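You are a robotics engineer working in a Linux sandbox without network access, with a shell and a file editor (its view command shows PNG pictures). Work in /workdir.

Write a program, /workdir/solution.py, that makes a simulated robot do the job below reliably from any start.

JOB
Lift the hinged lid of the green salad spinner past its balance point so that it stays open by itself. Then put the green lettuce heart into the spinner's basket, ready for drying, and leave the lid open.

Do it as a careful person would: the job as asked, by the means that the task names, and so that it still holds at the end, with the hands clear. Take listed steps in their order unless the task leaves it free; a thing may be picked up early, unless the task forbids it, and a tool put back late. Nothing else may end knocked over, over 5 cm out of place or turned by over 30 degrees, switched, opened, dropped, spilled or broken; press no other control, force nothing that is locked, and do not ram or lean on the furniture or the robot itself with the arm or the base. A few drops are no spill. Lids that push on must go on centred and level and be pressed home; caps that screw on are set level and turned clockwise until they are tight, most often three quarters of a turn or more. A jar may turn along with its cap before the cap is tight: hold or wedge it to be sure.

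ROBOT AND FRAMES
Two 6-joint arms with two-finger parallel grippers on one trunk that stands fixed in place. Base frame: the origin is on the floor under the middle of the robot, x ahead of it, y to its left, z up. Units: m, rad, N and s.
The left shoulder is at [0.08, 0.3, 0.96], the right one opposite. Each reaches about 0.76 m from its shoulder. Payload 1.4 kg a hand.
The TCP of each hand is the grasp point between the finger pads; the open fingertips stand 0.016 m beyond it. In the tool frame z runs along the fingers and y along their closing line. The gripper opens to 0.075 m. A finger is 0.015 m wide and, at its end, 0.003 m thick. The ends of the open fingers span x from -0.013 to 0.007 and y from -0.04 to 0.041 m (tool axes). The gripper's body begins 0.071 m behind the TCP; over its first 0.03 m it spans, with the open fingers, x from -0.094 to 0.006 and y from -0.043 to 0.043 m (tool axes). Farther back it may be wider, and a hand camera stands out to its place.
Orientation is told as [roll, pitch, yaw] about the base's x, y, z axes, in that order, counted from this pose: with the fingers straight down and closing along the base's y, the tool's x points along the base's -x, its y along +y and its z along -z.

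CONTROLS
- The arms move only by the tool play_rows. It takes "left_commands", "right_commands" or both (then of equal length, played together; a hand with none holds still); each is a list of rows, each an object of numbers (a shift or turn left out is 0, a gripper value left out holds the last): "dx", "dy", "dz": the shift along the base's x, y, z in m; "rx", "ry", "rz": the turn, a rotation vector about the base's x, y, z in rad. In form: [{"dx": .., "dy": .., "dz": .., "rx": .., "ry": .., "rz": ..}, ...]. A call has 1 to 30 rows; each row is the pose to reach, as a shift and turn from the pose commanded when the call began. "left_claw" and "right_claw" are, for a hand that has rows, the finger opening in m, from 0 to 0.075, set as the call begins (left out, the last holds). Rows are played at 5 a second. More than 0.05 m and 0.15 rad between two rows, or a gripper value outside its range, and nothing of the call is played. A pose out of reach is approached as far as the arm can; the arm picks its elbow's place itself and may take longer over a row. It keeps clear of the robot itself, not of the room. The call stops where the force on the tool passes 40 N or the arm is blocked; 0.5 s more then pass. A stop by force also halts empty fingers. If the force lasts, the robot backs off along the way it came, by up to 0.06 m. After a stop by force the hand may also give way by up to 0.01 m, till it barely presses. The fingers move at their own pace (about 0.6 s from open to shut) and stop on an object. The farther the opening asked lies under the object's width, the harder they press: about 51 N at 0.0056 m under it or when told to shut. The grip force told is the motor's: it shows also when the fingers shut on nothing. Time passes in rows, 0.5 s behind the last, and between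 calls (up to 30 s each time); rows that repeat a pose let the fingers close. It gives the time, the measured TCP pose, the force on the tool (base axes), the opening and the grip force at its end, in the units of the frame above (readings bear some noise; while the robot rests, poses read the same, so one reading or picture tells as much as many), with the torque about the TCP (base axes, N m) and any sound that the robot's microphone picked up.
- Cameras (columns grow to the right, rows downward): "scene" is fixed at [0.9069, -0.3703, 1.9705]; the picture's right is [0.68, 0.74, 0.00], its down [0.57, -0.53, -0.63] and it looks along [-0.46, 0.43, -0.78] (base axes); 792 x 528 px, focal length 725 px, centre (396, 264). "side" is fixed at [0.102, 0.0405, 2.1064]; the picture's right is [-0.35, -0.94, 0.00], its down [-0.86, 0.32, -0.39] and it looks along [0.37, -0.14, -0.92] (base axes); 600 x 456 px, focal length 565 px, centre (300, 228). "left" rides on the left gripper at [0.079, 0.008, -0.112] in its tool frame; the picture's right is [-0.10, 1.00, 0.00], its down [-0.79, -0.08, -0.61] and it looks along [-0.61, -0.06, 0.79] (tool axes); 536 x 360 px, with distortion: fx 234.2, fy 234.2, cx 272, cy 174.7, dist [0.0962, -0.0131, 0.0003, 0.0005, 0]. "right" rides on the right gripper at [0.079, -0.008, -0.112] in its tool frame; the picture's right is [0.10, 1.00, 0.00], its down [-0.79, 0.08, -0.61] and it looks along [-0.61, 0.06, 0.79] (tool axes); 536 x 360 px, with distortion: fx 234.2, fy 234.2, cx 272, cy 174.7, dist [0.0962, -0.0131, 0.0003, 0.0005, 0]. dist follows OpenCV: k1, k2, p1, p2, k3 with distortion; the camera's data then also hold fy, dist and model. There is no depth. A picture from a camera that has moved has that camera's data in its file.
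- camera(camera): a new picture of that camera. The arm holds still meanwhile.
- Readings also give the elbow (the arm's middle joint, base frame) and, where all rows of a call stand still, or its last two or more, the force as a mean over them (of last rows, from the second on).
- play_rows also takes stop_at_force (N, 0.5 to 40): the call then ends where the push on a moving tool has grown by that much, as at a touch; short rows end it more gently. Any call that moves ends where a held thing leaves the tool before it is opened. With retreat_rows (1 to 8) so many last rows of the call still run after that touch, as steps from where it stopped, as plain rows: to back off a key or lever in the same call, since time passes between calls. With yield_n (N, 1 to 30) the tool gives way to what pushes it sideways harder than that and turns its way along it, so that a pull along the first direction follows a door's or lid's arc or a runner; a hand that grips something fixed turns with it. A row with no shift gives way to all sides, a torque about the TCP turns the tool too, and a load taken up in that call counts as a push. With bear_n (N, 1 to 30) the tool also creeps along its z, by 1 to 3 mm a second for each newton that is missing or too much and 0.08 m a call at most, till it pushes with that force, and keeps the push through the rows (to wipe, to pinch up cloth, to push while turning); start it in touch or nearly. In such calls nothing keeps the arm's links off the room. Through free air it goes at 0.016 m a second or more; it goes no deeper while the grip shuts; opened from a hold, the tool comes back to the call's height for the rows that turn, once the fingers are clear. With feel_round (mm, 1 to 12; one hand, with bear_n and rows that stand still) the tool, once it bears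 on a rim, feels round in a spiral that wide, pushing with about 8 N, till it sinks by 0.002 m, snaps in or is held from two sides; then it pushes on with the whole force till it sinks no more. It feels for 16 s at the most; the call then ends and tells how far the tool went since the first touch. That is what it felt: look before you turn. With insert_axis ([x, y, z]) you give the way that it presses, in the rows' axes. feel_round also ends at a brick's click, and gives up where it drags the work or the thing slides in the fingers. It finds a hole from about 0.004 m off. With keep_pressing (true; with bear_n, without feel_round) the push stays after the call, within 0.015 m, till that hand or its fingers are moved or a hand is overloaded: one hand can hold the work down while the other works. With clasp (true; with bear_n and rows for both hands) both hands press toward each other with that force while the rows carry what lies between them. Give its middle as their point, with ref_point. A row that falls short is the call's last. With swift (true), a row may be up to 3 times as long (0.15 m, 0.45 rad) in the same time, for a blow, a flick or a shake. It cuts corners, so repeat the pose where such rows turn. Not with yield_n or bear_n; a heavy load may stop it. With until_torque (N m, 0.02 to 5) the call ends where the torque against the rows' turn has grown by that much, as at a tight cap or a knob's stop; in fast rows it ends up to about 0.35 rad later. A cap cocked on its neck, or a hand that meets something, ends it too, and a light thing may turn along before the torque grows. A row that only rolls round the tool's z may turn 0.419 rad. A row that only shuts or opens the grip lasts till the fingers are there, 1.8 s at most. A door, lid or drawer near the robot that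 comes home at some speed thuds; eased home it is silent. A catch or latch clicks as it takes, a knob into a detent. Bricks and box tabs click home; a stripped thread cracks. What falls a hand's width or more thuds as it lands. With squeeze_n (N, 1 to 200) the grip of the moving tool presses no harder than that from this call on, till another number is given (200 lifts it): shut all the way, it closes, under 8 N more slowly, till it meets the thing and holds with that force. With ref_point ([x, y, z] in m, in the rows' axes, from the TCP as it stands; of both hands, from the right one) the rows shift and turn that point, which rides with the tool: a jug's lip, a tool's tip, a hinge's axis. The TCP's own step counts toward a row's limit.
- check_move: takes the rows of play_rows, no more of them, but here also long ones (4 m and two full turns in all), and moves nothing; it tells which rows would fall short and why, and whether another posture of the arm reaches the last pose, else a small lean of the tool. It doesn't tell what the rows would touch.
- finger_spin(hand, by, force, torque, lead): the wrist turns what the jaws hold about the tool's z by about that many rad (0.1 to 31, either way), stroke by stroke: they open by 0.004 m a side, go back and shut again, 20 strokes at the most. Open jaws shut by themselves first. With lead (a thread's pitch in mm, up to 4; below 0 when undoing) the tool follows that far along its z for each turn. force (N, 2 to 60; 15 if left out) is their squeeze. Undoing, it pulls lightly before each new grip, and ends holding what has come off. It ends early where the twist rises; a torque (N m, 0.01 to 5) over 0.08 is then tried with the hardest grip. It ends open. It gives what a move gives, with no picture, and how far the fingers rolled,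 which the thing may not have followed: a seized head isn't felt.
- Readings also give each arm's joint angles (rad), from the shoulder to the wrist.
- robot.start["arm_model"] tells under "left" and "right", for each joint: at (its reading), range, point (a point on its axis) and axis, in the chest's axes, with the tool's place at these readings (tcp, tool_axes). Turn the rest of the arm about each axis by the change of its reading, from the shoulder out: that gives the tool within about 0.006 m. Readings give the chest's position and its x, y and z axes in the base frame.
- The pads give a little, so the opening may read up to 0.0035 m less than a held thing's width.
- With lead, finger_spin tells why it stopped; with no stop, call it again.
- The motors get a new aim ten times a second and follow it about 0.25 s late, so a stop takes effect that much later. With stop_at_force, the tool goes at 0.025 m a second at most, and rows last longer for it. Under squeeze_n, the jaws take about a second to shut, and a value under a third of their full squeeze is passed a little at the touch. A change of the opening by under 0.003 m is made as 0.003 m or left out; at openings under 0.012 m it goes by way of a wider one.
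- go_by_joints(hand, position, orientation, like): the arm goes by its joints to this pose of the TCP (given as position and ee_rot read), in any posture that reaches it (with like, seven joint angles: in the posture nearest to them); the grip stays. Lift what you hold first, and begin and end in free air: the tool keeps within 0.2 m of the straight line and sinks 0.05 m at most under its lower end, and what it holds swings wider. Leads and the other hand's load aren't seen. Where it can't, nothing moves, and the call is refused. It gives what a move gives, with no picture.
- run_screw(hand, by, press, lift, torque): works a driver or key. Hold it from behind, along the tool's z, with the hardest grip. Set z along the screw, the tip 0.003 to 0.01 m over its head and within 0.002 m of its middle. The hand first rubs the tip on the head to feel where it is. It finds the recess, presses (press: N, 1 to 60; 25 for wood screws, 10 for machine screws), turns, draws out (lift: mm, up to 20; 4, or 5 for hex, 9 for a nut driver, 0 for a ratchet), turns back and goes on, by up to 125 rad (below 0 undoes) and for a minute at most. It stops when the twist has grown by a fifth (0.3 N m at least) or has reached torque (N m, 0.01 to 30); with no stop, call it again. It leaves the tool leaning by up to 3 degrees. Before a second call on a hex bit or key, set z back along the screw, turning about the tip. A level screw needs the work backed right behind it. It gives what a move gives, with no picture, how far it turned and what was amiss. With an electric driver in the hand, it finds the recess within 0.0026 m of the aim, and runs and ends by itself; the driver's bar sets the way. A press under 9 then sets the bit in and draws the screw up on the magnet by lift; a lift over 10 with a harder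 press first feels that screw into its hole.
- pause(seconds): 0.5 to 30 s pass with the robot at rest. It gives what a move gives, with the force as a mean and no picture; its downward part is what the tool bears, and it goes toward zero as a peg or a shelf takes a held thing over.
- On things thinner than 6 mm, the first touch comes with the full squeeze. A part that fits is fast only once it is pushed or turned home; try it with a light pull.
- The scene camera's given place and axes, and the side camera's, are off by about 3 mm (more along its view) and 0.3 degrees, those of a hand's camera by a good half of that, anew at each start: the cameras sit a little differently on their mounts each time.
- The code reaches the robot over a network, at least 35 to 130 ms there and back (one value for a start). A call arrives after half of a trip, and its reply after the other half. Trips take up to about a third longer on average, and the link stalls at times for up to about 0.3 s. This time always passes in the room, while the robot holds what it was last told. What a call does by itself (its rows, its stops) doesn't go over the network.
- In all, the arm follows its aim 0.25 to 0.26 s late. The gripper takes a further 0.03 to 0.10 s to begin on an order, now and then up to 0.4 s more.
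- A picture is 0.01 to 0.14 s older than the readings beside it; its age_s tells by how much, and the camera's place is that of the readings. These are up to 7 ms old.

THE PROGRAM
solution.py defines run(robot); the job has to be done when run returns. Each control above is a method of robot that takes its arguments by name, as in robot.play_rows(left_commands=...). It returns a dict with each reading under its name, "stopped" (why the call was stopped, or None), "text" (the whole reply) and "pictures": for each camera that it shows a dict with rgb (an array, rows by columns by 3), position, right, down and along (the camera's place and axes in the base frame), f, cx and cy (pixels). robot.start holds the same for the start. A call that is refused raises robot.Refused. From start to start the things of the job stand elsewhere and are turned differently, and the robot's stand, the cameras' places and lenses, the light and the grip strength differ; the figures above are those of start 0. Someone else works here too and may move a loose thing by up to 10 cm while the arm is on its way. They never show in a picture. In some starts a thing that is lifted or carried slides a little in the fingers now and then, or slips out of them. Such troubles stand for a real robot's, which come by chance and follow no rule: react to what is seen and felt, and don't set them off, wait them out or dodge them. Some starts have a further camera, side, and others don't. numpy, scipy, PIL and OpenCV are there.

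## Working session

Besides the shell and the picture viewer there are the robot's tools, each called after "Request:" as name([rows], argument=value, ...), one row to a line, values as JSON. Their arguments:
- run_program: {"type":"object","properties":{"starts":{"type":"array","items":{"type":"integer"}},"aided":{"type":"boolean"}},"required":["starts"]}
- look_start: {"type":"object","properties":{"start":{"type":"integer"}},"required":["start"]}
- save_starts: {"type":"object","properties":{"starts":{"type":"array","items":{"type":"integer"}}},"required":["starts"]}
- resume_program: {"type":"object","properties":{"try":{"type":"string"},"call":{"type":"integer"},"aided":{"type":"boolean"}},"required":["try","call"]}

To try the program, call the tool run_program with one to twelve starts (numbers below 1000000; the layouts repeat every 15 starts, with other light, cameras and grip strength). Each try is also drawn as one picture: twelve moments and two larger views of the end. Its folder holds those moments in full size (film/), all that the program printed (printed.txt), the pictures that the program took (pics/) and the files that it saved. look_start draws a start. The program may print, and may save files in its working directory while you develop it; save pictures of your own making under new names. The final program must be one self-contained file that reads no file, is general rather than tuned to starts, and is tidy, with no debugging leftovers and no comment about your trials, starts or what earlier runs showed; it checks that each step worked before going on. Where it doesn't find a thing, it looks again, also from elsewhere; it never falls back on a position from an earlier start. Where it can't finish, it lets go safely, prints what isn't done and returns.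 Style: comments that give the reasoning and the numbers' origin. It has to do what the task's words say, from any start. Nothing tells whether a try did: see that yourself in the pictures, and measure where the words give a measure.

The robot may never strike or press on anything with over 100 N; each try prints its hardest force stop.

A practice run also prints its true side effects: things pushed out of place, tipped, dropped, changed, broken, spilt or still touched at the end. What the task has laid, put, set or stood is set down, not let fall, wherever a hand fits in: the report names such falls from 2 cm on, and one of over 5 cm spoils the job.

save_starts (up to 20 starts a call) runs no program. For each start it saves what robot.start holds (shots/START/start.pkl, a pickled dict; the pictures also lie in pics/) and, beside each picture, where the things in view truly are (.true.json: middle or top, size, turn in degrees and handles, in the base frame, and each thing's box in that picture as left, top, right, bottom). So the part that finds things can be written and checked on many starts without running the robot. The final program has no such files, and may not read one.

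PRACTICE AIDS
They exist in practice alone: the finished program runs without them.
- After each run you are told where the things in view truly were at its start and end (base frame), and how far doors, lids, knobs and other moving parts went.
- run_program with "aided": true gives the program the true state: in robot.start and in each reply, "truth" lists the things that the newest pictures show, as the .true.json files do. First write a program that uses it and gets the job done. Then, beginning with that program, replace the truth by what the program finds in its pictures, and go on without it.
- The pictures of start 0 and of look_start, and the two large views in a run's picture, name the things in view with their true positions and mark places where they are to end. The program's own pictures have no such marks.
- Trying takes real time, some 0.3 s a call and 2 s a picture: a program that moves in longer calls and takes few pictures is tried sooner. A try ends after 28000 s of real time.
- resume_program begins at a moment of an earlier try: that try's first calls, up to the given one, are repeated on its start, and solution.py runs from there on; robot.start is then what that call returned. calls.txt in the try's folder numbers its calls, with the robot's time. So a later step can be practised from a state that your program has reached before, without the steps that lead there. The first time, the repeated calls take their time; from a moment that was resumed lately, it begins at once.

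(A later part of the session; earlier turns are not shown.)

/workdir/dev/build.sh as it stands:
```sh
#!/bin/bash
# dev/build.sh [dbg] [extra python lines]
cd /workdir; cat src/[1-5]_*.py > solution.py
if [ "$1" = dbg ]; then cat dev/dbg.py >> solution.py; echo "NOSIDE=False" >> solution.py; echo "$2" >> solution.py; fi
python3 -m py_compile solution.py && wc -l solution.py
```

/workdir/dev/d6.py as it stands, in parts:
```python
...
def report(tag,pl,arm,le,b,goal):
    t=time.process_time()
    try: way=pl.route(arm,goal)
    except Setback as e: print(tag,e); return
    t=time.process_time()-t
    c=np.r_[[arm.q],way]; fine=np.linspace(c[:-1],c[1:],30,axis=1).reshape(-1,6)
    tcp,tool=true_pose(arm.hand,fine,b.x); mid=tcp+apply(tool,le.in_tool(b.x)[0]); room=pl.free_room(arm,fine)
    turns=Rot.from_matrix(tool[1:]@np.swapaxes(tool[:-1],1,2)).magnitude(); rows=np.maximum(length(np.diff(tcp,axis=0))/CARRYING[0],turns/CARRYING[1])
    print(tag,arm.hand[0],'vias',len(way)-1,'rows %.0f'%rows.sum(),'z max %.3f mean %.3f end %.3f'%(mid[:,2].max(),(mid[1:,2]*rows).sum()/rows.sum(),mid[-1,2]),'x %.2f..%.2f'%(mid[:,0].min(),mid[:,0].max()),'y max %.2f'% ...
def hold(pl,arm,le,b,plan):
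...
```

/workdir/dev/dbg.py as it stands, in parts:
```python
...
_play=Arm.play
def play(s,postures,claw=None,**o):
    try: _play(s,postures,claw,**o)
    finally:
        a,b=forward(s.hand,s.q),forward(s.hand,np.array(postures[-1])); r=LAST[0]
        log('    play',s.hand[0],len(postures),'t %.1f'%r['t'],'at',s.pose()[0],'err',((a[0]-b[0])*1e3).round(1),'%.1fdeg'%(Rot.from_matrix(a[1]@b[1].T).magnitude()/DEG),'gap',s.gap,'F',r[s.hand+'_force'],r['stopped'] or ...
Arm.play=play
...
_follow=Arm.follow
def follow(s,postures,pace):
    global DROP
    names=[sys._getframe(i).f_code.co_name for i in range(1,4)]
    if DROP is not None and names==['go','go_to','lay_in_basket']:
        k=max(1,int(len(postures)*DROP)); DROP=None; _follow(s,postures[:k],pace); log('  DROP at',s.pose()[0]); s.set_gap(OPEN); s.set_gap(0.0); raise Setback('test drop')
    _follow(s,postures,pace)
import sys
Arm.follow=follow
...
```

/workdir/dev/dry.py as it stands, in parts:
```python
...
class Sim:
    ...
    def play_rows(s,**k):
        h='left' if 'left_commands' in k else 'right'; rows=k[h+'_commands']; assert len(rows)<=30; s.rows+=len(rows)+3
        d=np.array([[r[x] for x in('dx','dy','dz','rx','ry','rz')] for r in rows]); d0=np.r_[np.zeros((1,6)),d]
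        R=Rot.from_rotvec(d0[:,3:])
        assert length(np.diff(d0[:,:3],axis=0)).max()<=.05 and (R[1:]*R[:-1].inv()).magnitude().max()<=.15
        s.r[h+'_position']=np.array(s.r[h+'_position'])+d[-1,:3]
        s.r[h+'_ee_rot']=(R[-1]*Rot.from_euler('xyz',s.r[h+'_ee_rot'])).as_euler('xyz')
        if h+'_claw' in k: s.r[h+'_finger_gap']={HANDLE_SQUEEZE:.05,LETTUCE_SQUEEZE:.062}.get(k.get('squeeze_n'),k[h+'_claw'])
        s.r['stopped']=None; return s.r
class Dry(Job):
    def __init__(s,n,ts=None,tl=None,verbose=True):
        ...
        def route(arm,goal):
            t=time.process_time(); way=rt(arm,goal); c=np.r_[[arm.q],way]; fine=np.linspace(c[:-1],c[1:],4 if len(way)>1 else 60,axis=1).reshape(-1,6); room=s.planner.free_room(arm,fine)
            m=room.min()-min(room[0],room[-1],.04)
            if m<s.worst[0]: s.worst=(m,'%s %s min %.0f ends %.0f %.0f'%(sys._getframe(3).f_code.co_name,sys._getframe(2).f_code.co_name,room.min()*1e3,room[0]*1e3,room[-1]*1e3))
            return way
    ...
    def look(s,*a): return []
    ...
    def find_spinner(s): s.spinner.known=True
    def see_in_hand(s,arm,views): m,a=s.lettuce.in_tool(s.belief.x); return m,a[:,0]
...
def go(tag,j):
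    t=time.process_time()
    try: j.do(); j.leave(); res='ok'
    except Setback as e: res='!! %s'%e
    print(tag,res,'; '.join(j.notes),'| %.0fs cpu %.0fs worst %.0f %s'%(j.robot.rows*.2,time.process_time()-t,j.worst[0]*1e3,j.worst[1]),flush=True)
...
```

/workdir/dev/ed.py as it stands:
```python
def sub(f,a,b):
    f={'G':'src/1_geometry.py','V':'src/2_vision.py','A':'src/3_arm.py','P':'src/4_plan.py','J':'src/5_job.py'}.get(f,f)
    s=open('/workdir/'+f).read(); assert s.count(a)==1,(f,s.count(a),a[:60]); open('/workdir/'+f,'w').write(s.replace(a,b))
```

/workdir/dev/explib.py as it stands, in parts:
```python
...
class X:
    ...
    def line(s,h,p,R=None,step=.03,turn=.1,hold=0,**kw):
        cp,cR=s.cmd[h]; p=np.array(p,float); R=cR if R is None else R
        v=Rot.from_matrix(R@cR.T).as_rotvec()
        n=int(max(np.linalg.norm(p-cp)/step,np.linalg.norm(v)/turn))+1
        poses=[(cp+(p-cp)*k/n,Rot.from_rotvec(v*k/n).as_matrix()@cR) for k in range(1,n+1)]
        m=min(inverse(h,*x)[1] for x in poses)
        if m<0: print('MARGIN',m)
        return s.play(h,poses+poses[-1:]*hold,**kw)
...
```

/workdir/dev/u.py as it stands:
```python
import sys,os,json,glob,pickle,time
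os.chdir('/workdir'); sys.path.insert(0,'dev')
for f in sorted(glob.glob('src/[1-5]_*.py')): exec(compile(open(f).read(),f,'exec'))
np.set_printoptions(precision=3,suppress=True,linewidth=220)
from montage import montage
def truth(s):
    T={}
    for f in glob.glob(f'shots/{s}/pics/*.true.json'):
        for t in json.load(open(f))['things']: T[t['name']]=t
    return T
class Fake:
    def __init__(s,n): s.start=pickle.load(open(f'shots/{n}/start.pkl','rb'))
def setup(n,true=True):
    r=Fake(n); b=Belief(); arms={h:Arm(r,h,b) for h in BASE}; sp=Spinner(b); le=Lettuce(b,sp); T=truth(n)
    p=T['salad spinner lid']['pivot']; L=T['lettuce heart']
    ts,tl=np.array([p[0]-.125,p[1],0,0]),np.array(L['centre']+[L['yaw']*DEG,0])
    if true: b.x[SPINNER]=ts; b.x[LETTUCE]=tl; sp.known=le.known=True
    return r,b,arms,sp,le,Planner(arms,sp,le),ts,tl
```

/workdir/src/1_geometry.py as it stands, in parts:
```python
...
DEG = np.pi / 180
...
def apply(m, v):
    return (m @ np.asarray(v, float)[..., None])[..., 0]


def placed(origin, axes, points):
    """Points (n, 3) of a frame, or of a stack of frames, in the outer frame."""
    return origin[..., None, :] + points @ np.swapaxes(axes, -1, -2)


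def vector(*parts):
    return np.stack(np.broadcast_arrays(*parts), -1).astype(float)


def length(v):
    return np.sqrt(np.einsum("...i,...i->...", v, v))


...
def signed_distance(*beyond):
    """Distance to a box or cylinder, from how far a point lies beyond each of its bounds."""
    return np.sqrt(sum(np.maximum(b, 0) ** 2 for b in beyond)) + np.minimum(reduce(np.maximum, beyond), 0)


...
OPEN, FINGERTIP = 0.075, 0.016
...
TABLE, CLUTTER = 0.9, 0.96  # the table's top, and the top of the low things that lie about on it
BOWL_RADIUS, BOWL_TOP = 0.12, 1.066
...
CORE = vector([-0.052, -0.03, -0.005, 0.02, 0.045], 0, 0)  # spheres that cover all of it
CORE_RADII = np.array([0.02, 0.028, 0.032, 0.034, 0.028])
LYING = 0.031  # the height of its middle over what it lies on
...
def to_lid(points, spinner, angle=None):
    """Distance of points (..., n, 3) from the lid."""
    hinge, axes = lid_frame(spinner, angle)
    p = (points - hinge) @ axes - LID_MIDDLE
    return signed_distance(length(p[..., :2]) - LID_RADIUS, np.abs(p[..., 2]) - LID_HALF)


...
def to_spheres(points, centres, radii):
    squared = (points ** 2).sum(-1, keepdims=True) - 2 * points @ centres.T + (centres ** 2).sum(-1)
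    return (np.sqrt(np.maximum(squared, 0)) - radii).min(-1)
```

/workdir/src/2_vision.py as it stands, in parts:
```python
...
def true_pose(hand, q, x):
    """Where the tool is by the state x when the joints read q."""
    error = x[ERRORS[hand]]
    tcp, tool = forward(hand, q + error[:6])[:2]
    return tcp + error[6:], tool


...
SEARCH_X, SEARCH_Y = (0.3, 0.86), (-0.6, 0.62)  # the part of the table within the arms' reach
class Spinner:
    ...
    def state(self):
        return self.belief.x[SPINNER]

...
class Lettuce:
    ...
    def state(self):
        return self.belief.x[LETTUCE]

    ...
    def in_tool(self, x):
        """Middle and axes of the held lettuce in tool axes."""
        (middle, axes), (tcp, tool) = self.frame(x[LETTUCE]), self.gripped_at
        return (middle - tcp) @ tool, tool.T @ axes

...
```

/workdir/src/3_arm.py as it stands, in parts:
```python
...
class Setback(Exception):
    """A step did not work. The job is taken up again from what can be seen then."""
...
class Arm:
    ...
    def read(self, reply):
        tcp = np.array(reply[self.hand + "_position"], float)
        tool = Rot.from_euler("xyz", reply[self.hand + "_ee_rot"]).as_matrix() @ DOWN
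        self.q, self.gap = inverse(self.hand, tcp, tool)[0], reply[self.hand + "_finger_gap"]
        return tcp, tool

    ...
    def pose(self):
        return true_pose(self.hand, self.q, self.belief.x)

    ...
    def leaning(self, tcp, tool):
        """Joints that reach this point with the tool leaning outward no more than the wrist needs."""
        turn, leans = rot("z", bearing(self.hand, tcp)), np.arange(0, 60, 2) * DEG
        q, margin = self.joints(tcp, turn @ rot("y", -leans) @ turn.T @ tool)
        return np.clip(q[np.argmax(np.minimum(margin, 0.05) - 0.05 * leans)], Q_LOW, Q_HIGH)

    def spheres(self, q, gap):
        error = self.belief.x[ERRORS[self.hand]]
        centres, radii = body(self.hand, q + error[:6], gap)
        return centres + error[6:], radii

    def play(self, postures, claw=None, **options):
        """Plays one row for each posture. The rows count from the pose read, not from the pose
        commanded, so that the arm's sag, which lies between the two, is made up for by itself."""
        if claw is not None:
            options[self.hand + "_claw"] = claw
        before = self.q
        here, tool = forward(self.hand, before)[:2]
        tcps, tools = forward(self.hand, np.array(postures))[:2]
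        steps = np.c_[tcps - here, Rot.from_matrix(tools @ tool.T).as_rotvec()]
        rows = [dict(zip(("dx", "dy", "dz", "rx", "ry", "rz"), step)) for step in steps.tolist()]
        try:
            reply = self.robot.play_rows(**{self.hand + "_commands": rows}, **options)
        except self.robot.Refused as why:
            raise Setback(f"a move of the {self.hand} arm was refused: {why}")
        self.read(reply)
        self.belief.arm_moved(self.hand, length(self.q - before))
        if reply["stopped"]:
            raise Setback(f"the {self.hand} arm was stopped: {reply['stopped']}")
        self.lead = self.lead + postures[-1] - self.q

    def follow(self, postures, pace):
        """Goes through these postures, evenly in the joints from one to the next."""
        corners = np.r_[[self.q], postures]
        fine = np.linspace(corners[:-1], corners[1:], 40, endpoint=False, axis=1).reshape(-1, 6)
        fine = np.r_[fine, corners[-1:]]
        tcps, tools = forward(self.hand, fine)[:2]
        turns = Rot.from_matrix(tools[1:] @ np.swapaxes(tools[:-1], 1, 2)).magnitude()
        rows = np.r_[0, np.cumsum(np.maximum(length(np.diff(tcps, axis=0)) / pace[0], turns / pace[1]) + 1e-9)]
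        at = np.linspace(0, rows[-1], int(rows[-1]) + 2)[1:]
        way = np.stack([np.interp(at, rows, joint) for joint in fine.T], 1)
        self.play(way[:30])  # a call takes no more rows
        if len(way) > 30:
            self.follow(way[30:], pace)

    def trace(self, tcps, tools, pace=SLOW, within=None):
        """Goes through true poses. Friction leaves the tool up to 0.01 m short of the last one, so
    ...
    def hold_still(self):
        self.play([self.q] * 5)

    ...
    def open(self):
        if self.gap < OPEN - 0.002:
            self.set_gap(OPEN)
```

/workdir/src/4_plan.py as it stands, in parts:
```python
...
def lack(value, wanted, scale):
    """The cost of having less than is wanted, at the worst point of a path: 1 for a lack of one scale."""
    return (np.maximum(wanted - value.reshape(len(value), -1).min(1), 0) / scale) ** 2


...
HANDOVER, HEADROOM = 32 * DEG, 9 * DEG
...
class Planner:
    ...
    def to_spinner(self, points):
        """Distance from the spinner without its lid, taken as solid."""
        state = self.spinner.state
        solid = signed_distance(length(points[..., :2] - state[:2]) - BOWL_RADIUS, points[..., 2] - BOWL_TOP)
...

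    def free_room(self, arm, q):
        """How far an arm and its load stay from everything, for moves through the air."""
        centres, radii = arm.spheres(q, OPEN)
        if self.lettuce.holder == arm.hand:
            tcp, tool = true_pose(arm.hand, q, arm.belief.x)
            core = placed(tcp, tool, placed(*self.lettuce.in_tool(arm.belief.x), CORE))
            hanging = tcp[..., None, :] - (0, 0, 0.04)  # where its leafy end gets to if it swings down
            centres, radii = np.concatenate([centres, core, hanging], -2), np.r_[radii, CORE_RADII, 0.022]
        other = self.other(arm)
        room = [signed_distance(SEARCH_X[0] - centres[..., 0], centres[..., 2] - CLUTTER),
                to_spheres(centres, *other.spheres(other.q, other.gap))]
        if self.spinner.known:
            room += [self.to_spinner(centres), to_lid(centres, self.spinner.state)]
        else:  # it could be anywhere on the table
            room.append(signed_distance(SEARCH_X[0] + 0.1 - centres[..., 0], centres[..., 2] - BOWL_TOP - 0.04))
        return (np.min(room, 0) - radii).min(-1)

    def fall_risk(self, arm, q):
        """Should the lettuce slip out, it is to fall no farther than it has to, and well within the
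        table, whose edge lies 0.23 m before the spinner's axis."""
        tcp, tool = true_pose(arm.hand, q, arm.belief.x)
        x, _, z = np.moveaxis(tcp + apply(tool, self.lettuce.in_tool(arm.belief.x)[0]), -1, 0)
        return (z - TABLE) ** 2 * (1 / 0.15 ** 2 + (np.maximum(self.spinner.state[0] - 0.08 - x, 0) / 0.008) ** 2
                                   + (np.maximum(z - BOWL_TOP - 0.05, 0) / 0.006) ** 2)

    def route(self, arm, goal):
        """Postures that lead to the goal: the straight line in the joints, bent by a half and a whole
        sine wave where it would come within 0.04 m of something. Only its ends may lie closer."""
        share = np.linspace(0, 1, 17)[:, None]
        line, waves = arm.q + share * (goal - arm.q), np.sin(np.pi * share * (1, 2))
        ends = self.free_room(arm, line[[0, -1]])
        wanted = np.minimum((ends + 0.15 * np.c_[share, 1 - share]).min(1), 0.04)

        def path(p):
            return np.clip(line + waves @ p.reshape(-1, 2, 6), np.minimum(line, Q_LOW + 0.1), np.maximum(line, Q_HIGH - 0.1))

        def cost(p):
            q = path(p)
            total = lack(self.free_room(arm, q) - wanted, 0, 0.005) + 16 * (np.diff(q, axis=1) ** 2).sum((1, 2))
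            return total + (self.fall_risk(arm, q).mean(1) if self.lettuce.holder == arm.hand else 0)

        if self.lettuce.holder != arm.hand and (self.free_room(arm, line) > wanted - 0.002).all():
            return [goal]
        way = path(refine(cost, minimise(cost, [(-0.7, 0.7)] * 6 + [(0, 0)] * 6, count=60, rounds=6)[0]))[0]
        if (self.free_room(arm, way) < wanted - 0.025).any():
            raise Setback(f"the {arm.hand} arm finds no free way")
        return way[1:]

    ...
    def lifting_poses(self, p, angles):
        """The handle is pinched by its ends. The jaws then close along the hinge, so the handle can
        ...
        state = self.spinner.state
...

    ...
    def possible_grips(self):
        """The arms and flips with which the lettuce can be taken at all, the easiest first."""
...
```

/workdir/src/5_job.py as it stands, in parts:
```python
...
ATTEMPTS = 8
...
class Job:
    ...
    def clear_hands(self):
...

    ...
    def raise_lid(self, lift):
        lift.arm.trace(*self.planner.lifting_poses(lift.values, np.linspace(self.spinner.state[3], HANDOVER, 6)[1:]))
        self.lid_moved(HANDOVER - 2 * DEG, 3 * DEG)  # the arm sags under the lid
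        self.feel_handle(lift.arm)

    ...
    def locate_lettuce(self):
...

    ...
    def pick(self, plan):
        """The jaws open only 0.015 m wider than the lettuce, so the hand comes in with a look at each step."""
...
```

```bash
cd /workdir && python3 - <<'E'
import sys; sys.path.insert(0,'dev')
from ed import sub
sub('A','''        commanded, so that the arm's sag, which lies between the two, is made up for by itself."""''',
'''        commanded, so that the arm's sag, which lies between the two, is made up for by itself.

        Gives the number of rows played: a call ends early at a row that is out of reach."""''')
sub('A','''        self.lead = self.lead + postures[-1] - self.q
''','''        if "out of reach" in reply["text"]:
            return length(np.array(postures) - self.q).argmin() + 1
        self.lead = self.lead + postures[-1] - self.q
        return len(postures)
''')
sub('A','''    def follow(self, postures, pace):''','''    def follow(self, postures, pace, calls=6):''')
sub('A','''        self.play(way[:30])  # a call takes no more rows
        if len(way) > 30:
            self.follow(way[30:], pace)
''','''        played = self.play(way[:30])  # a call takes no more rows
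        # Rows that fell short at the very end are a joint's limit, and trying again wouldn't help.
        if len(way) > (30 if played == 30 else played + 2):
            if calls == 1:
                raise Setback(f"the {self.hand} arm doesn't get along its way")
            self.follow(way[played:], pace, calls - 1)
''')
sub('J','''        lift.arm.trace(*self.planner.lifting_poses(lift.values, np.linspace(self.spinner.state[3], HANDOVER, 6)[1:]))
''','''        angles = np.linspace(self.spinner.state[3], HANDOVER, 6)[1:]
        lift.arm.trace(*self.planner.lifting_poses(lift.values, angles), within=0.018)
''')
sub('dev/dbg.py','''    try: _play(s,postures,claw,**o)
''','''    try: return _play(s,postures,claw,**o)
''')
sub('dev/dbg.py',"""or 'hear' in l.lower()]""","""or 'hear' in l.lower() or 'out of reach' in l]""")
sub('dev/dbg.py','''def follow(s,postures,pace):''','''def follow(s,postures,pace,*a):''')
sub('dev/dbg.py','''    _follow(s,postures,pace)
import sys''','''    _follow(s,postures,pace,*a)
import sys''')
sub('dev/dry.py',"s.r['stopped']=None;","s.r['stopped']=None; s.r['text']='';")
E
cat > dev/droptest.py <<'E'
def do(s):
    s.clear_hands(); s.find_spinner()
    for k in range(5):
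        s.locate_lettuce(); x0=s.lettuce.state.copy()
        if k: print('  ->',x0[:2].round(3),'travel %.0f mm'%(length(x0[:2]-at[:2])*1e3))
        if k==4: break
        plan=s.planner.possible_grips()[0]; s.pick(plan); arm=plan.arm
        tcp,tool=arm.pose(); to=np.array([0.56,s.spinner.state[1]+0.24,1.16]); s.go(arm,arm.leaning(to,tool))
        s.see_in_hand(arm,s.look(arm.hand)); tcp,tool=arm.pose(); m,a=s.lettuce.in_tool(s.belief.x); at=tcp+tool@m
        print('drop at',at.round(3),'axis tilt %.0f closing tilt %.0f'%(np.arcsin((tool@a)[2,0])/DEG,np.arcsin(tool[2,1])/DEG))
        s.lettuce.holder=None; arm.open(); arm.hold_still(); s.clear_hands()
Job.do=do; ATTEMPTS=1
E
dev/build.sh dbg "$(cat dev/droptest.py)"
```

```text
1615 solution.py
```

Request:
run_program(starts=[63,66,71])

```text
start 63: the program ran to its end; ended at 71 s after 49 calls; force stops 0; side effects: none; picture: runs/016_start63/film.png
truly, at the start (base frame, m): salad spinner lid middle [0.545, 0.0, 1.072], turned to -0.0 degrees (shut 0.0, open 100.0); lettuce heart middle [0.463, 0.287, 0.931], turned 23.0 degrees; felt waxing pad middle [0.46, 0.515, 0.925], turned 97.0 degrees; market tray middle [0.5, -0.5, 0.93], turned 90.0 degrees; comfrey packet middle [0.58, 0.52, 0.909], turned 86.0 degrees; spinner basket middle [0.55, 0.0, 0.986], turned to 0.0 degrees (shut 0.0, open 360.0); salad spinner middle [0.55, -0.015, 0.983], turned -90.0 degrees; salad spinner crank middle [0.55, -0.195, 0.977], turned to 0.0 degrees (shut 0.0, open 360.0)
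truly, at the end (base frame, m): salad spinner lid middle [0.545, 0.0, 1.072], turned to -0.0 degrees (shut 0.0, open 100.0); lettuce heart middle [0.74, 0.056, 0.933], turned 151.0 degrees; felt waxing pad middle [0.46, 0.515, 0.925], turned 97.0 degrees; market tray middle [0.5, -0.5, 0.93], turned 90.0 degrees; salad spinner crank middle [0.55, -0.195, 0.977], turned to -0.0 degrees (shut 0.0, open 360.0); comfrey packet middle [0.58, 0.52, 0.909], turned 86.0 degrees
truly, parts that move: salad spinner lid turns from 0 (shut) to 100 (open) degrees: -0 at the start, -0 to -0 on the way, -0 at the end; spinner basket turns from 0 (shut) to 360 (open) degrees: 0 at the start, 0 to 0 on the way, -0 at the end; salad spinner crank turns from 0 (shut) to 360 (open) degrees: 0 at the start, 0 to 0 on the way, -0 at the end; soap press lever turns from 0 (shut) to 53 (open) degrees: -0 at the start, -0 to -0 on the way, -0 at the end; bottle capper lever turns from 0 (shut) to 53 (open) degrees: -0 at the start, -0 to -0 on the way, -0 at the end
drop at [0.569 0.248 1.152] axis tilt 38 closing tilt -20
  -> [0.648 0.198] travel 93 mm
drop at [0.58  0.234 1.166] axis tilt 15 closing tilt 4
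  -> [0.738 0.053] travel 240 mm
Setback: no hand can get at the lettuce.
Not done: the lid isn't seen to stand open.
Not done: the lettuce isn't seen in the basket.

start 66: the program ran to its end; ended at 158 s after 98 calls; force stops 0; side effects: none; picture: runs/016_start66/film.png
truly, at the start (base frame, m): salad spinner lid middle [0.595, -0.15, 1.072], turned to -0.0 degrees (shut 0.0, open 100.0); lettuce heart middle [0.524, 0.094, 0.931], turned 71.0 degrees; felt waxing pad middle [0.414, 0.22, 0.925], turned 97.0 degrees; salad spinner crank middle [0.6, -0.345, 0.977], turned to 0.0 degrees (shut 0.0, open 360.0); salad spinner middle [0.6, -0.165, 0.983], turned -90.0 degrees; comfrey packet middle [0.63, 0.37, 0.909], turned 86.0 degrees; spinner basket middle [0.6, -0.15, 0.986], turned to 0.0 degrees (shut 0.0, open 360.0); market tray middle [0.55, -0.65, 0.93], turned 90.0 degrees
truly, at the end (base frame, m): salad spinner lid middle [0.595, -0.15, 1.072], turned to -0.0 degrees (shut 0.0, open 100.0); lettuce heart middle [0.776, -0.067, 0.931], turned -159.0 degrees; felt waxing pad middle [0.414, 0.22, 0.925], turned 97.0 degrees; salad spinner crank middle [0.6, -0.345, 0.977], turned to -0.0 degrees (shut 0.0, open 360.0)
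truly, parts that move: salad spinner lid turns from 0 (shut) to 100 (open) degrees: -0 at the start, -0 to -0 on the way, -0 at the end; salad spinner crank turns from 0 (shut) to 360 (open) degrees: 0 at the start, 0 to 0 on the way, -0 at the end; spinner basket turns from 0 (shut) to 360 (open) degrees: 0 at the start, 0 to 0 on the way, -0 at the end; soap press lever turns from 0 (shut) to 53 (open) degrees: -0 at the start, -0 to -0 on the way, -0 at the end; bottle capper lever turns from 0 (shut) to 53 (open) degrees: -0 at the start, -0 to -0 on the way, -0 at the end
drop at [0.566 0.09  1.152] axis tilt 0 closing tilt -45
  -> [ 0.705 -0.034] travel 186 mm
drop at [0.572 0.056 1.164] axis tilt 2 closing tilt 36
  -> [0.665 0.243] travel 208 mm
drop at [0.567 0.069 1.156] axis tilt 7 closing tilt 32
  -> [0.641 0.18 ] travel 134 mm
drop at [0.555 0.083 1.173] axis tilt -20 closing tilt -10
  -> [ 0.772 -0.073] travel 266 mm
Not done: the lid isn't seen to stand open.
Not done: the lettuce isn't seen in the basket.

start 71: the program ran to its end; ended at 88 s after 56 calls; force stops 0; side effects: none; picture: runs/016_start71/film.png
truly, at the start (base frame, m): salad spinner lid middle [0.545, -0.1, 1.072], turned to -0.0 degrees (shut 0.0, open 100.0); lettuce heart middle [0.423, 0.144, 0.931], turned 28.0 degrees; felt waxing pad middle [0.46, 0.315, 0.925], turned 97.0 degrees; market tray middle [0.5, -0.6, 0.93], turned 90.0 degrees; comfrey packet middle [0.58, 0.42, 0.909], turned 86.0 degrees; salad spinner crank middle [0.55, -0.295, 0.977], turned to 0.0 degrees (shut 0.0, open 360.0)
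truly, at the end (base frame, m): salad spinner lid middle [0.545, -0.1, 1.072], turned to -0.0 degrees (shut 0.0, open 100.0); lettuce heart middle [0.854, -0.021, 0.931], turned 138.0 degrees; felt waxing pad middle [0.431, 0.321, 0.925], turned 91.0 degrees; salad spinner crank middle [0.55, -0.295, 0.977], turned to 0.0 degrees (shut 0.0, open 360.0); market tray middle [0.5, -0.6, 0.93], turned 90.0 degrees; comfrey packet middle [0.581, 0.439, 0.909], turned 82.0 degrees
truly, parts that move: salad spinner lid turns from 0 (shut) to 100 (open) degrees: -0 at the start, -0 to -0 on the way, -0 at the end; salad spinner crank turns from 0 (shut) to 360 (open) degrees: 0 at the start, 0 to 0 on the way, 0 at the end; spinner basket turns from 0 (shut) to 360 (open) degrees: 0 at the start, 0 to 0 on the way, 0 at the end; soap press lever turns from 0 (shut) to 53 (open) degrees: -0 at the start, -0 to -0 on the way, -0 at the end; bottle capper lever turns from 0 (shut) to 53 (open) degrees: -0 at the start, -0 to -0 on the way, -0 at the end
drop at [0.573 0.156 1.136] axis tilt 32 closing tilt 9
  -> [0.558 0.358] travel 203 mm
drop at [0.567 0.155 1.145] axis tilt 27 closing tilt -23
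  -> [ 0.852 -0.016] travel 333 mm
Setback: no hand can get at the lettuce.
Not done: the lid isn't seen to stand open.
Not done: the lettuce isn't seen in the basket.
```

```bash
cd /workdir && python3 - <<'E'
import sys; sys.path.insert(0,'dev')
from ed import sub
sub('dev/d6.py',"""'x %.2f..%.2f'""","""'high&out rows %.1f dist %.2f rmax %.2f'%((rows*hi).sum(),(length(np.diff(mid,axis=0))*hi).sum(),length(mid[:,:2]-b.x[:2]).max()),'x %.2f..%.2f'""")
sub('dev/d6.py',"""    print(tag,arm.hand[0],'vias'""","""    hi=((mid[:,2]>1.04)&(length(mid[:,:2]-b.x[:2])>0.09))[1:]
    print(tag,arm.hand[0],'vias'""")
E
cd dev && python3 d6.py | grep put | cut -c1-150
cd /workdir && python3 - <<'E'
import sys; sys.path.insert(0,'dev')
from ed import sub
s=open('src/4_plan.py').read()
a=s.index('    def fall_risk'); b=s.index('    def route(')
s=s[:a]+'''    def fall_risk(self, arm, q):
        """The cost of carrying the lettuce along paths. It rolls about as far as it falls, so it is to
        stay low till it is near the basket, and well within the table, whose edge lies 0.23 m before
        the spinner's axis."""
        tcp, tool = true_pose(arm.hand, q, arm.belief.x)
        middle = tcp + apply(tool, self.lettuce.in_tool(arm.belief.x)[0])
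        offset, fall = middle[..., :2] - self.spinner.state[:2], middle[..., 2] - TABLE - LYING
        outside = np.clip(length(offset) / BOWL_RADIUS, 0, 1) ** 2
        risk = (fall / 0.15) ** 2 * (0.5 + outside + (np.maximum(-0.08 - offset[..., 0], 0) / 0.05) ** 2)
        steps = length(np.diff(middle, axis=1)) / 0.05 + length(np.diff(q, axis=1))
        return ((risk[:, 1:] + risk[:, :-1]) / 2 * steps).sum(1)

'''+s[b:]
s=s.replace("self.fall_risk(arm, q).mean(1) if","self.fall_risk(arm, q) if")
open('src/4_plan.py','w').write(s)
E
echo; cd dev && python3 d6.py | cut -c1-190
```

```text
 0 put  l vias 15 rows 19 z max 1.166 mean 1.106 end 1.153 high&out rows 11.5 dist 0.23 rmax 0.25 x 0.50..0.58 y max 0.30 room min -28 ends -28 30 1.1
 1 put  r vias 15 rows 20 z max 1.171 mean 1.121 end 1.139 high&out rows 11.5 dist 0.23 rmax 0.26 x 0.42..0.58 y max 0.22 room min -28 ends -28 16 0.7
 2 put  r vias 15 rows 23 z max 1.170 mean 1.123 end 1.141 high&out rows 14.1 dist 0.24 rmax 0.24 x 0.42..0.58 y max 0.20 room min -28 ends -28 15 0.8
 3 put  l vias 15 rows 27 z max 1.154 mean 1.114 end 1.138 high&out rows 20.7 dist 0.35 rmax 0.33 x 0.46..0.59 y max 0.33 room min -29 ends -29 15 0.8
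 4 put  l vias 15 rows 25 z max 1.159 mean 1.116 end 1.141 high&out rows 18.4 dist 0.37 rmax 0.32 x 0.57..0.69 y max 0.32 room min -29 ends -29 16 0.8
 5 put  l vias 15 rows 30 z max 1.155 mean 1.117 end 1.138 high&out rows 22.3 dist 0.42 rmax 0.37 x 0.58..0.64 y max 0.37 room min -29 ends -29 13 0.8
 6 put  r vias 15 rows 21 z max 1.171 mean 1.122 end 1.140 high&out rows 13.1 dist 0.22 rmax 0.26 x 0.52..0.63 y max 0.09 room min -28 ends -28 15 1.1
 7 put  l vias 15 rows 25 z max 1.165 mean 1.122 end 1.143 high&out rows 18.4 dist 0.36 rmax 0.30 x 0.58..0.68 y max 0.29 room min -29 ends -29 16 1.1
 8 put  l vias 15 rows 24 z max 1.160 mean 1.111 end 1.143 high&out rows 17.0 dist 0.30 rmax 0.29 x 0.57..0.67 y max 0.29 room min -29 ends -29 15 1.1
 9 put  l vias 15 rows 21 z max 1.153 mean 1.103 end 1.138 high&out rows 13.8 dist 0.27 rmax 0.29 x 0.49..0.59 y max 0.29 room min -29 ends -29 14 1.2
10 put  r vias 15 rows 22 z max 1.168 mean 1.119 end 1.142 high&out rows 13.7 dist 0.22 rmax 0.25 x 0.45..0.58 y max 0.18 room min -29 ends -29 18 1.3
11 put  r vias 15 rows 22 z max 1.169 mean 1.118 end 1.139 high&out rows 13.4 dist 0.24 rmax 0.28 x 0.42..0.57 y max 0.14 room min -29 ends -29 15 1.0
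12 put  r vias 15 rows 21 z max 1.169 mean 1.119 end 1.147 high&out rows 12.5 dist 0.23 rmax 0.26 x 0.44..0.57 y max 0.13 room min -29 ends -29 23 1.4
13 put  l vias 15 rows 26 z max 1.163 mean 1.124 end 1.145 high&out rows 19.7 dist 0.36 rmax 0.33 x 0.57..0.63 y max 0.33 room min -29 ends -29 17 1.3
14 put  l vias 15 rows 24 z max 1.155 mean 1.114 end 1.139 high&out rows 17.0 dist 0.34 rmax 0.33 x 0.57..0.61 y max 0.38 room min -28 ends -28 14 1.1

 0 turn l vias 15 rows 20 z max 1.058 mean 1.031 end 0.991 high&out rows 8.4 dist 0.04 rmax 0.25 x 0.50..0.53 y max 0.30 room min -29 ends -29 -29 1.0s
 0 put  l vias 15 rows 17 z max 1.170 mean 1.109 end 1.153 high&out rows 10.1 dist 0.20 rmax 0.25 x 0.50..0.57 y max 0.30 room min -28 ends -28 30 1.0s
 1 turn l vias 15 rows 28 z max 1.059 mean 1.030 end 0.991 high&out rows 11.3 dist 0.06 rmax 0.26 x 0.42..0.61 y max 0.23 room min -29 ends -29 -29 1.1s
 1 put  r vias 15 rows 22 z max 1.186 mean 1.125 end 1.139 high&out rows 9.5 dist 0.19 rmax 0.26 x 0.42..0.58 y max 0.22 room min -28 ends -28 16 1.0s
 2 turn l vias 15 rows 22 z max 1.057 mean 1.031 end 0.991 high&out rows 9.6 dist 0.08 rmax 0.24 x 0.42..0.62 y max 0.22 room min -28 ends -28 -28 0.9s
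 2 put  r vias 15 rows 19 z max 1.183 mean 1.121 end 1.141 high&out rows 9.2 dist 0.19 rmax 0.24 x 0.42..0.58 y max 0.20 room min -28 ends -28 15 1.2s
 3 put  l vias 15 rows 27 z max 1.181 mean 1.124 end 1.138 high&out rows 11.1 dist 0.20 rmax 0.30 x 0.46..0.58 y max 0.29 room min -29 ends -29 15 1.0s
 4 put  l vias 15 rows 23 z max 1.184 mean 1.119 end 1.141 high&out rows 8.6 dist 0.18 rmax 0.27 x 0.55..0.69 y max 0.23 room min -29 ends -29 16 1.1s
 5 put  l vias 15 rows 19 z max 1.179 mean 1.116 end 1.138 high&out rows 9.4 dist 0.19 rmax 0.26 x 0.57..0.64 y max 0.24 room min -29 ends -29 13 1.1s
 6 put  r vias 15 rows 22 z max 1.187 mean 1.127 end 1.140 high&out rows 9.6 dist 0.20 rmax 0.26 x 0.52..0.63 y max 0.09 room min -28 ends -28 15 1.1s
 7 put  l vias 15 rows 19 z max 1.180 mean 1.115 end 1.143 high&out rows 8.4 dist 0.17 rmax 0.25 x 0.56..0.68 y max 0.22 room min -29 ends -29 16 1.1s
 8 put  l vias 15 rows 21 z max 1.180 mean 1.119 end 1.143 high&out rows 10.6 dist 0.20 rmax 0.29 x 0.56..0.67 y max 0.26 room min -29 ends -29 15 1.1s
 9 put  l vias 15 rows 18 z max 1.171 mean 1.105 end 1.138 high&out rows 11.1 dist 0.22 rmax 0.29 x 0.49..0.58 y max 0.29 room min -29 ends -29 14 0.9s
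10 turn l vias 15 rows 30 z max 1.058 mean 1.032 end 0.991 high&out rows 12.8 dist 0.04 rmax 0.29 x 0.45..0.53 y max 0.24 room min -29 ends -29 -29 1.1s
10 put  r vias 15 rows 22 z max 1.192 mean 1.126 end 1.142 high&out rows 8.6 dist 0.17 rmax 0.25 x 0.45..0.58 y max 0.18 room min -29 ends -29 18 1.1s
11 put  r vias 15 rows 27 z max 1.186 mean 1.128 end 1.139 high&out rows 9.6 dist 0.19 rmax 0.28 x 0.42..0.57 y max 0.14 room min -29 ends -29 15 1.2s
12 turn l vias 15 rows 15 z max 1.059 mean 1.028 end 0.991 high&out rows 5.5 dist 0.11 rmax 0.27 x 0.44..0.68 y max 0.17 room min -29 ends -29 -29 1.1s
12 put  r vias 15 rows 19 z max 1.191 mean 1.120 end 1.147 high&out rows 9.7 dist 0.19 rmax 0.26 x 0.44..0.57 y max 0.13 room min -29 ends -29 23 1.1s
13 put  l vias 15 rows 23 z max 1.172 mean 1.106 end 1.145 high&out rows 15.5 dist 0.21 rmax 0.28 x 0.58..0.63 y max 0.27 room min -29 ends -29 17 0.9s
14 put  l vias 15 rows 17 z max 1.175 mean 1.107 end 1.139 high&out rows 9.1 dist 0.18 rmax 0.25 x 0.57..0.61 y max 0.29 room min -28 ends -28 14 0.9s
```

```bash
cd /workdir && python3 - <<'E'
import sys; sys.path.insert(0,'dev')
from ed import sub
s=open('src/4_plan.py').read()
a=s.index('    def free_room'); b=s.index('    def fall_risk')
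s=s[:a]+'''    def free_room(self, arm, q):
        """How far an arm and its load stay from each obstacle (last axis), for moves through the air."""
        centres, radii = arm.spheres(q, OPEN)
        other, room = self.other(arm), []
        if self.lettuce.holder == arm.hand:
            tcp, tool = true_pose(arm.hand, q, arm.belief.x)
            core = placed(tcp, tool, placed(*self.lettuce.in_tool(arm.belief.x), CORE))
            centres, radii = np.concatenate([centres, core], -2), np.r_[radii, CORE_RADII]
            room.append(self.to_spinner(tcp - (0, 0, 0.04)) - 0.02)  # where it gets to if it swings down
        distances = [signed_distance(SEARCH_X[0] - centres[..., 0], centres[..., 2] - CLUTTER),
                     to_spheres(centres, *other.spheres(other.q, other.gap))]
        if self.spinner.known:
            distances += [self.to_spinner(centres), to_lid(centres, self.spinner.state)]
        else:  # it could be anywhere on the table
            distances.append(signed_distance(SEARCH_X[0] + 0.1 - centres[..., 0], centres[..., 2] - BOWL_TOP - 0.04))
        return vector(*room, *((distance - radii).min(-1) for distance in distances))

'''+s[b:]
open('src/4_plan.py','w').write(s)
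sub('P','''        ends = self.free_room(arm, line[[0, -1]])
        wanted = np.minimum((ends + 0.15 * np.c_[share, 1 - share]).min(1), 0.04)
''','''        first, last = self.free_room(arm, line[[0, -1]])
        wanted = np.minimum(np.minimum(first + 0.15 * share, last + 0.15 * (1 - share)), 0.04)
''')
sub('P','''            total = lack(self.free_room(arm, q) - wanted, 0, 0.005) + 16''','''            tight = np.maximum(wanted - self.free_room(arm, q), 0) / 0.006
            total = (tight ** 2).sum((1, 2)) + 16''')
sub('dev/d6.py','room=pl.free_room(arm,fine)','room=pl.free_room(arm,fine)[:,[0,3,4]].min(1)')
sub('dev/dry.py','room=s.planner.free_room(arm,fine)\n            m=room.min()-min(room[0],room[-1],.04)','room=s.planner.free_room(arm,fine)\n            ms=room.min(0)-np.minimum(np.minimum(room[0],room[-1]),.04); k=ms.argmin(); m=ms[k]; room=room[:,k]')
E
cd dev && python3 d6.py | cut -c1-190; (python3 -W ignore dry.py 'range(0,15,2)' > /tmp/a.txt 2>&1 & python3 -W ignore dry.py 'range(1,15,2)' > /tmp/b.txt 2>&1; wait; cat /tmp/a.txt /tmp/b.txt)
```

```text
 0 turn l vias 15 rows 20 z max 1.043 mean 1.023 end 0.991 high&out rows 4.0 dist 0.01 rmax 0.25 x 0.50..0.53 y max 0.30 room min 25 ends 25 31 1.4s
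 0 put  l vias 15 rows 19 z max 1.163 mean 1.105 end 1.153 high&out rows 11.2 dist 0.23 rmax 0.25 x 0.50..0.58 y max 0.30 room min 32 ends 61 32 1.2s
 1 turn l vias 15 rows 27 z max 1.041 mean 1.022 end 0.991 high&out rows 3.5 dist 0.00 rmax 0.26 x 0.42..0.61 y max 0.23 room min 47 ends 58 64 1.0s
 1 put  r vias 15 rows 20 z max 1.175 mean 1.124 end 1.139 high&out rows 11.0 dist 0.22 rmax 0.26 x 0.42..0.58 y max 0.22 room min 18 ends 30 18 1.1s
 2 turn l vias 15 rows 22 z max 1.041 mean 1.022 end 0.991 high&out rows 3.0 dist 0.01 rmax 0.25 x 0.42..0.62 y max 0.24 room min 18 ends 18 46 1.2s
 2 put  r vias 15 rows 19 z max 1.172 mean 1.122 end 1.141 high&out rows 10.6 dist 0.21 rmax 0.24 x 0.42..0.58 y max 0.20 room min 17 ends 37 17 1.2s
 3 put  l vias 15 rows 28 z max 1.164 mean 1.099 end 1.138 high&out rows 17.8 dist 0.22 rmax 0.30 x 0.46..0.58 y max 0.29 room min 17 ends 125 17 1.2s
 4 put  l vias 15 rows 18 z max 1.172 mean 1.107 end 1.141 high&out rows 10.8 dist 0.22 rmax 0.27 x 0.56..0.69 y max 0.23 room min 18 ends 74 18 1.0s
 5 put  l vias 15 rows 19 z max 1.167 mean 1.111 end 1.138 high&out rows 11.5 dist 0.21 rmax 0.26 x 0.58..0.64 y max 0.24 room min 15 ends 79 15 1.3s
 6 put  r vias 15 rows 21 z max 1.164 mean 1.116 end 1.140 high&out rows 12.5 dist 0.23 rmax 0.26 x 0.51..0.63 y max 0.09 room min 17 ends 22 17 1.1s
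 7 put  l vias 15 rows 19 z max 1.165 mean 1.106 end 1.143 high&out rows 11.9 dist 0.22 rmax 0.25 x 0.58..0.68 y max 0.22 room min 18 ends 59 18 1.2s
 8 put  l vias 15 rows 20 z max 1.173 mean 1.108 end 1.143 high&out rows 12.4 dist 0.22 rmax 0.29 x 0.57..0.67 y max 0.26 room min 17 ends 91 17 1.2s
 9 put  l vias 15 rows 19 z max 1.168 mean 1.105 end 1.138 high&out rows 11.1 dist 0.22 rmax 0.29 x 0.49..0.58 y max 0.29 room min 16 ends 111 16 1.2s
10 turn l vias 15 rows 29 z max 1.042 mean 1.023 end 0.991 high&out rows 4.6 dist 0.00 rmax 0.29 x 0.45..0.53 y max 0.24 room min 40 ends 111 41 1.0s
10 put  r vias 15 rows 19 z max 1.169 mean 1.121 end 1.142 high&out rows 11.1 dist 0.22 rmax 0.25 x 0.45..0.58 y max 0.18 room min 20 ends 51 20 0.9s
11 put  r vias 15 rows 24 z max 1.187 mean 1.130 end 1.139 high&out rows 11.3 dist 0.22 rmax 0.28 x 0.42..0.57 y max 0.14 room min 17 ends 99 17 1.0s
12 turn l vias 15 rows 14 z max 1.042 mean 1.017 end 0.991 high&out rows 1.4 dist 0.01 rmax 0.26 x 0.44..0.68 y max 0.14 room min 44 ends 50 77 0.9s
12 put  r vias 15 rows 19 z max 1.171 mean 1.120 end 1.147 high&out rows 10.9 dist 0.22 rmax 0.26 x 0.44..0.57 y max 0.13 room min 23 ends 23 25 0.9s
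13 put  l vias 15 rows 21 z max 1.172 mean 1.104 end 1.145 high&out rows 13.1 dist 0.21 rmax 0.28 x 0.57..0.63 y max 0.27 room min 19 ends 75 19 0.9s
14 put  l vias 15 rows 17 z max 1.166 mean 1.108 end 1.139 high&out rows 10.4 dist 0.21 rmax 0.25 x 0.57..0.61 y max 0.29 room min 16 ends 62 16 1.0s
0 ok lift l 0.3 push 0.6; pick l 6.5; turn l 1.7; pick l 2.1 | 126s cpu 24s worst -0 let_go_of_handle rest min 35 ends 35 302
2 ok lift l 0.3 push 0.5; pick l 9.3; turn l 4.2; pick r 2.8 | 131s cpu 25s worst -1 let_go_of_handle rest min 34 ends 35 339
4 ok lift l 0.3 push 0.5; pick l 2.4 | 92s cpu 11s worst -1 let_go_of_handle rest min 34 ends 35 339
6 ok lift l 7.8 push 0.6; pick r 3.1 | 102s cpu 17s worst -8 let_go_of_handle rest min 14 ends 22 486
8 ok lift l 0.3 push 0.5; pick l 2.7 | 91s cpu 12s worst -1 let_go_of_handle rest min 34 ends 35 339
10 ok lift l 0.4 push 0.5; pick l 13.5; turn l 2.6; pick r 2.8 | 128s cpu 25s worst -2 let_go_of_handle rest min 32 ends 34 378
12 ok lift r 0.3 push 0.9; pick l 16.2; turn l 7.8; pick r 1.5 | 126s cpu 21s worst -2 push_lid_over rest min 22 ends 23 513
14 ok lift l 0.3 push 0.6; pick l 2.2 | 94s cpu 14s worst -0 let_go_of_handle rest min 35 ends 35 302
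1 ok lift l 0.3 push 0.5; pick l 8.6; turn l 3.9; pick r 2.5 | 130s cpu 27s worst -1 let_go_of_handle rest min 34 ends 35 339
3 ok lift l 0.3 push 0.5; pick l 2.4 | 91s cpu 12s worst -1 let_go_of_handle rest min 34 ends 35 339
5 ok lift l 0.3 push 0.5; pick l 3.4 | 91s cpu 12s worst -1 let_go_of_handle rest min 34 ends 35 339
7 ok lift l 0.3 push 0.5; pick l 2.3 | 91s cpu 11s worst -1 let_go_of_handle rest min 34 ends 35 339
9 ok lift l 0.3 push 0.5; pick l 2.2 | 90s cpu 12s worst -2 lay_in_basket go_to min 36 ends 111 38
11 ok lift r 0.3 push 0.9; pick r 1.3 | 97s cpu 16s worst -4 pick go_to min 36 ends 258 116
13 ok lift l 0.3 push 0.5; pick l 2.1 | 92s cpu 12s worst -1 let_go_of_handle rest min 34 ends 35 339
```

```bash
cd /workdir && cat > dev/shifttest.py <<'E'
NOSIDE=True
_run2=run
def run(robot):
    rng=np.random.default_rng(int(np.asarray(robot.start['pictures']['scene']['rgb']).sum())); a=rng.uniform(0,6.28); d=rng.uniform(0.04,0.1)*np.array([np.cos(a),np.sin(a)])
    name=rng.choice(['survey_lid','take_handle','lay_in_basket','lay_in_basket']); SHIFT[str(name)]=(0,np.r_[d,rng.uniform(-.3,.3)])
    a=rng.uniform(0,6.28); d=rng.uniform(0.02,0.1)*np.array([np.cos(a),np.sin(a)]); SHIFT['pick']=(4,np.r_[d,0,rng.uniform(-.3,.3)])
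    print(SHIFT); _run2(robot)
E
dev/build.sh dbg "$(cat dev/shifttest.py)"
```

```text
1615 solution.py
```

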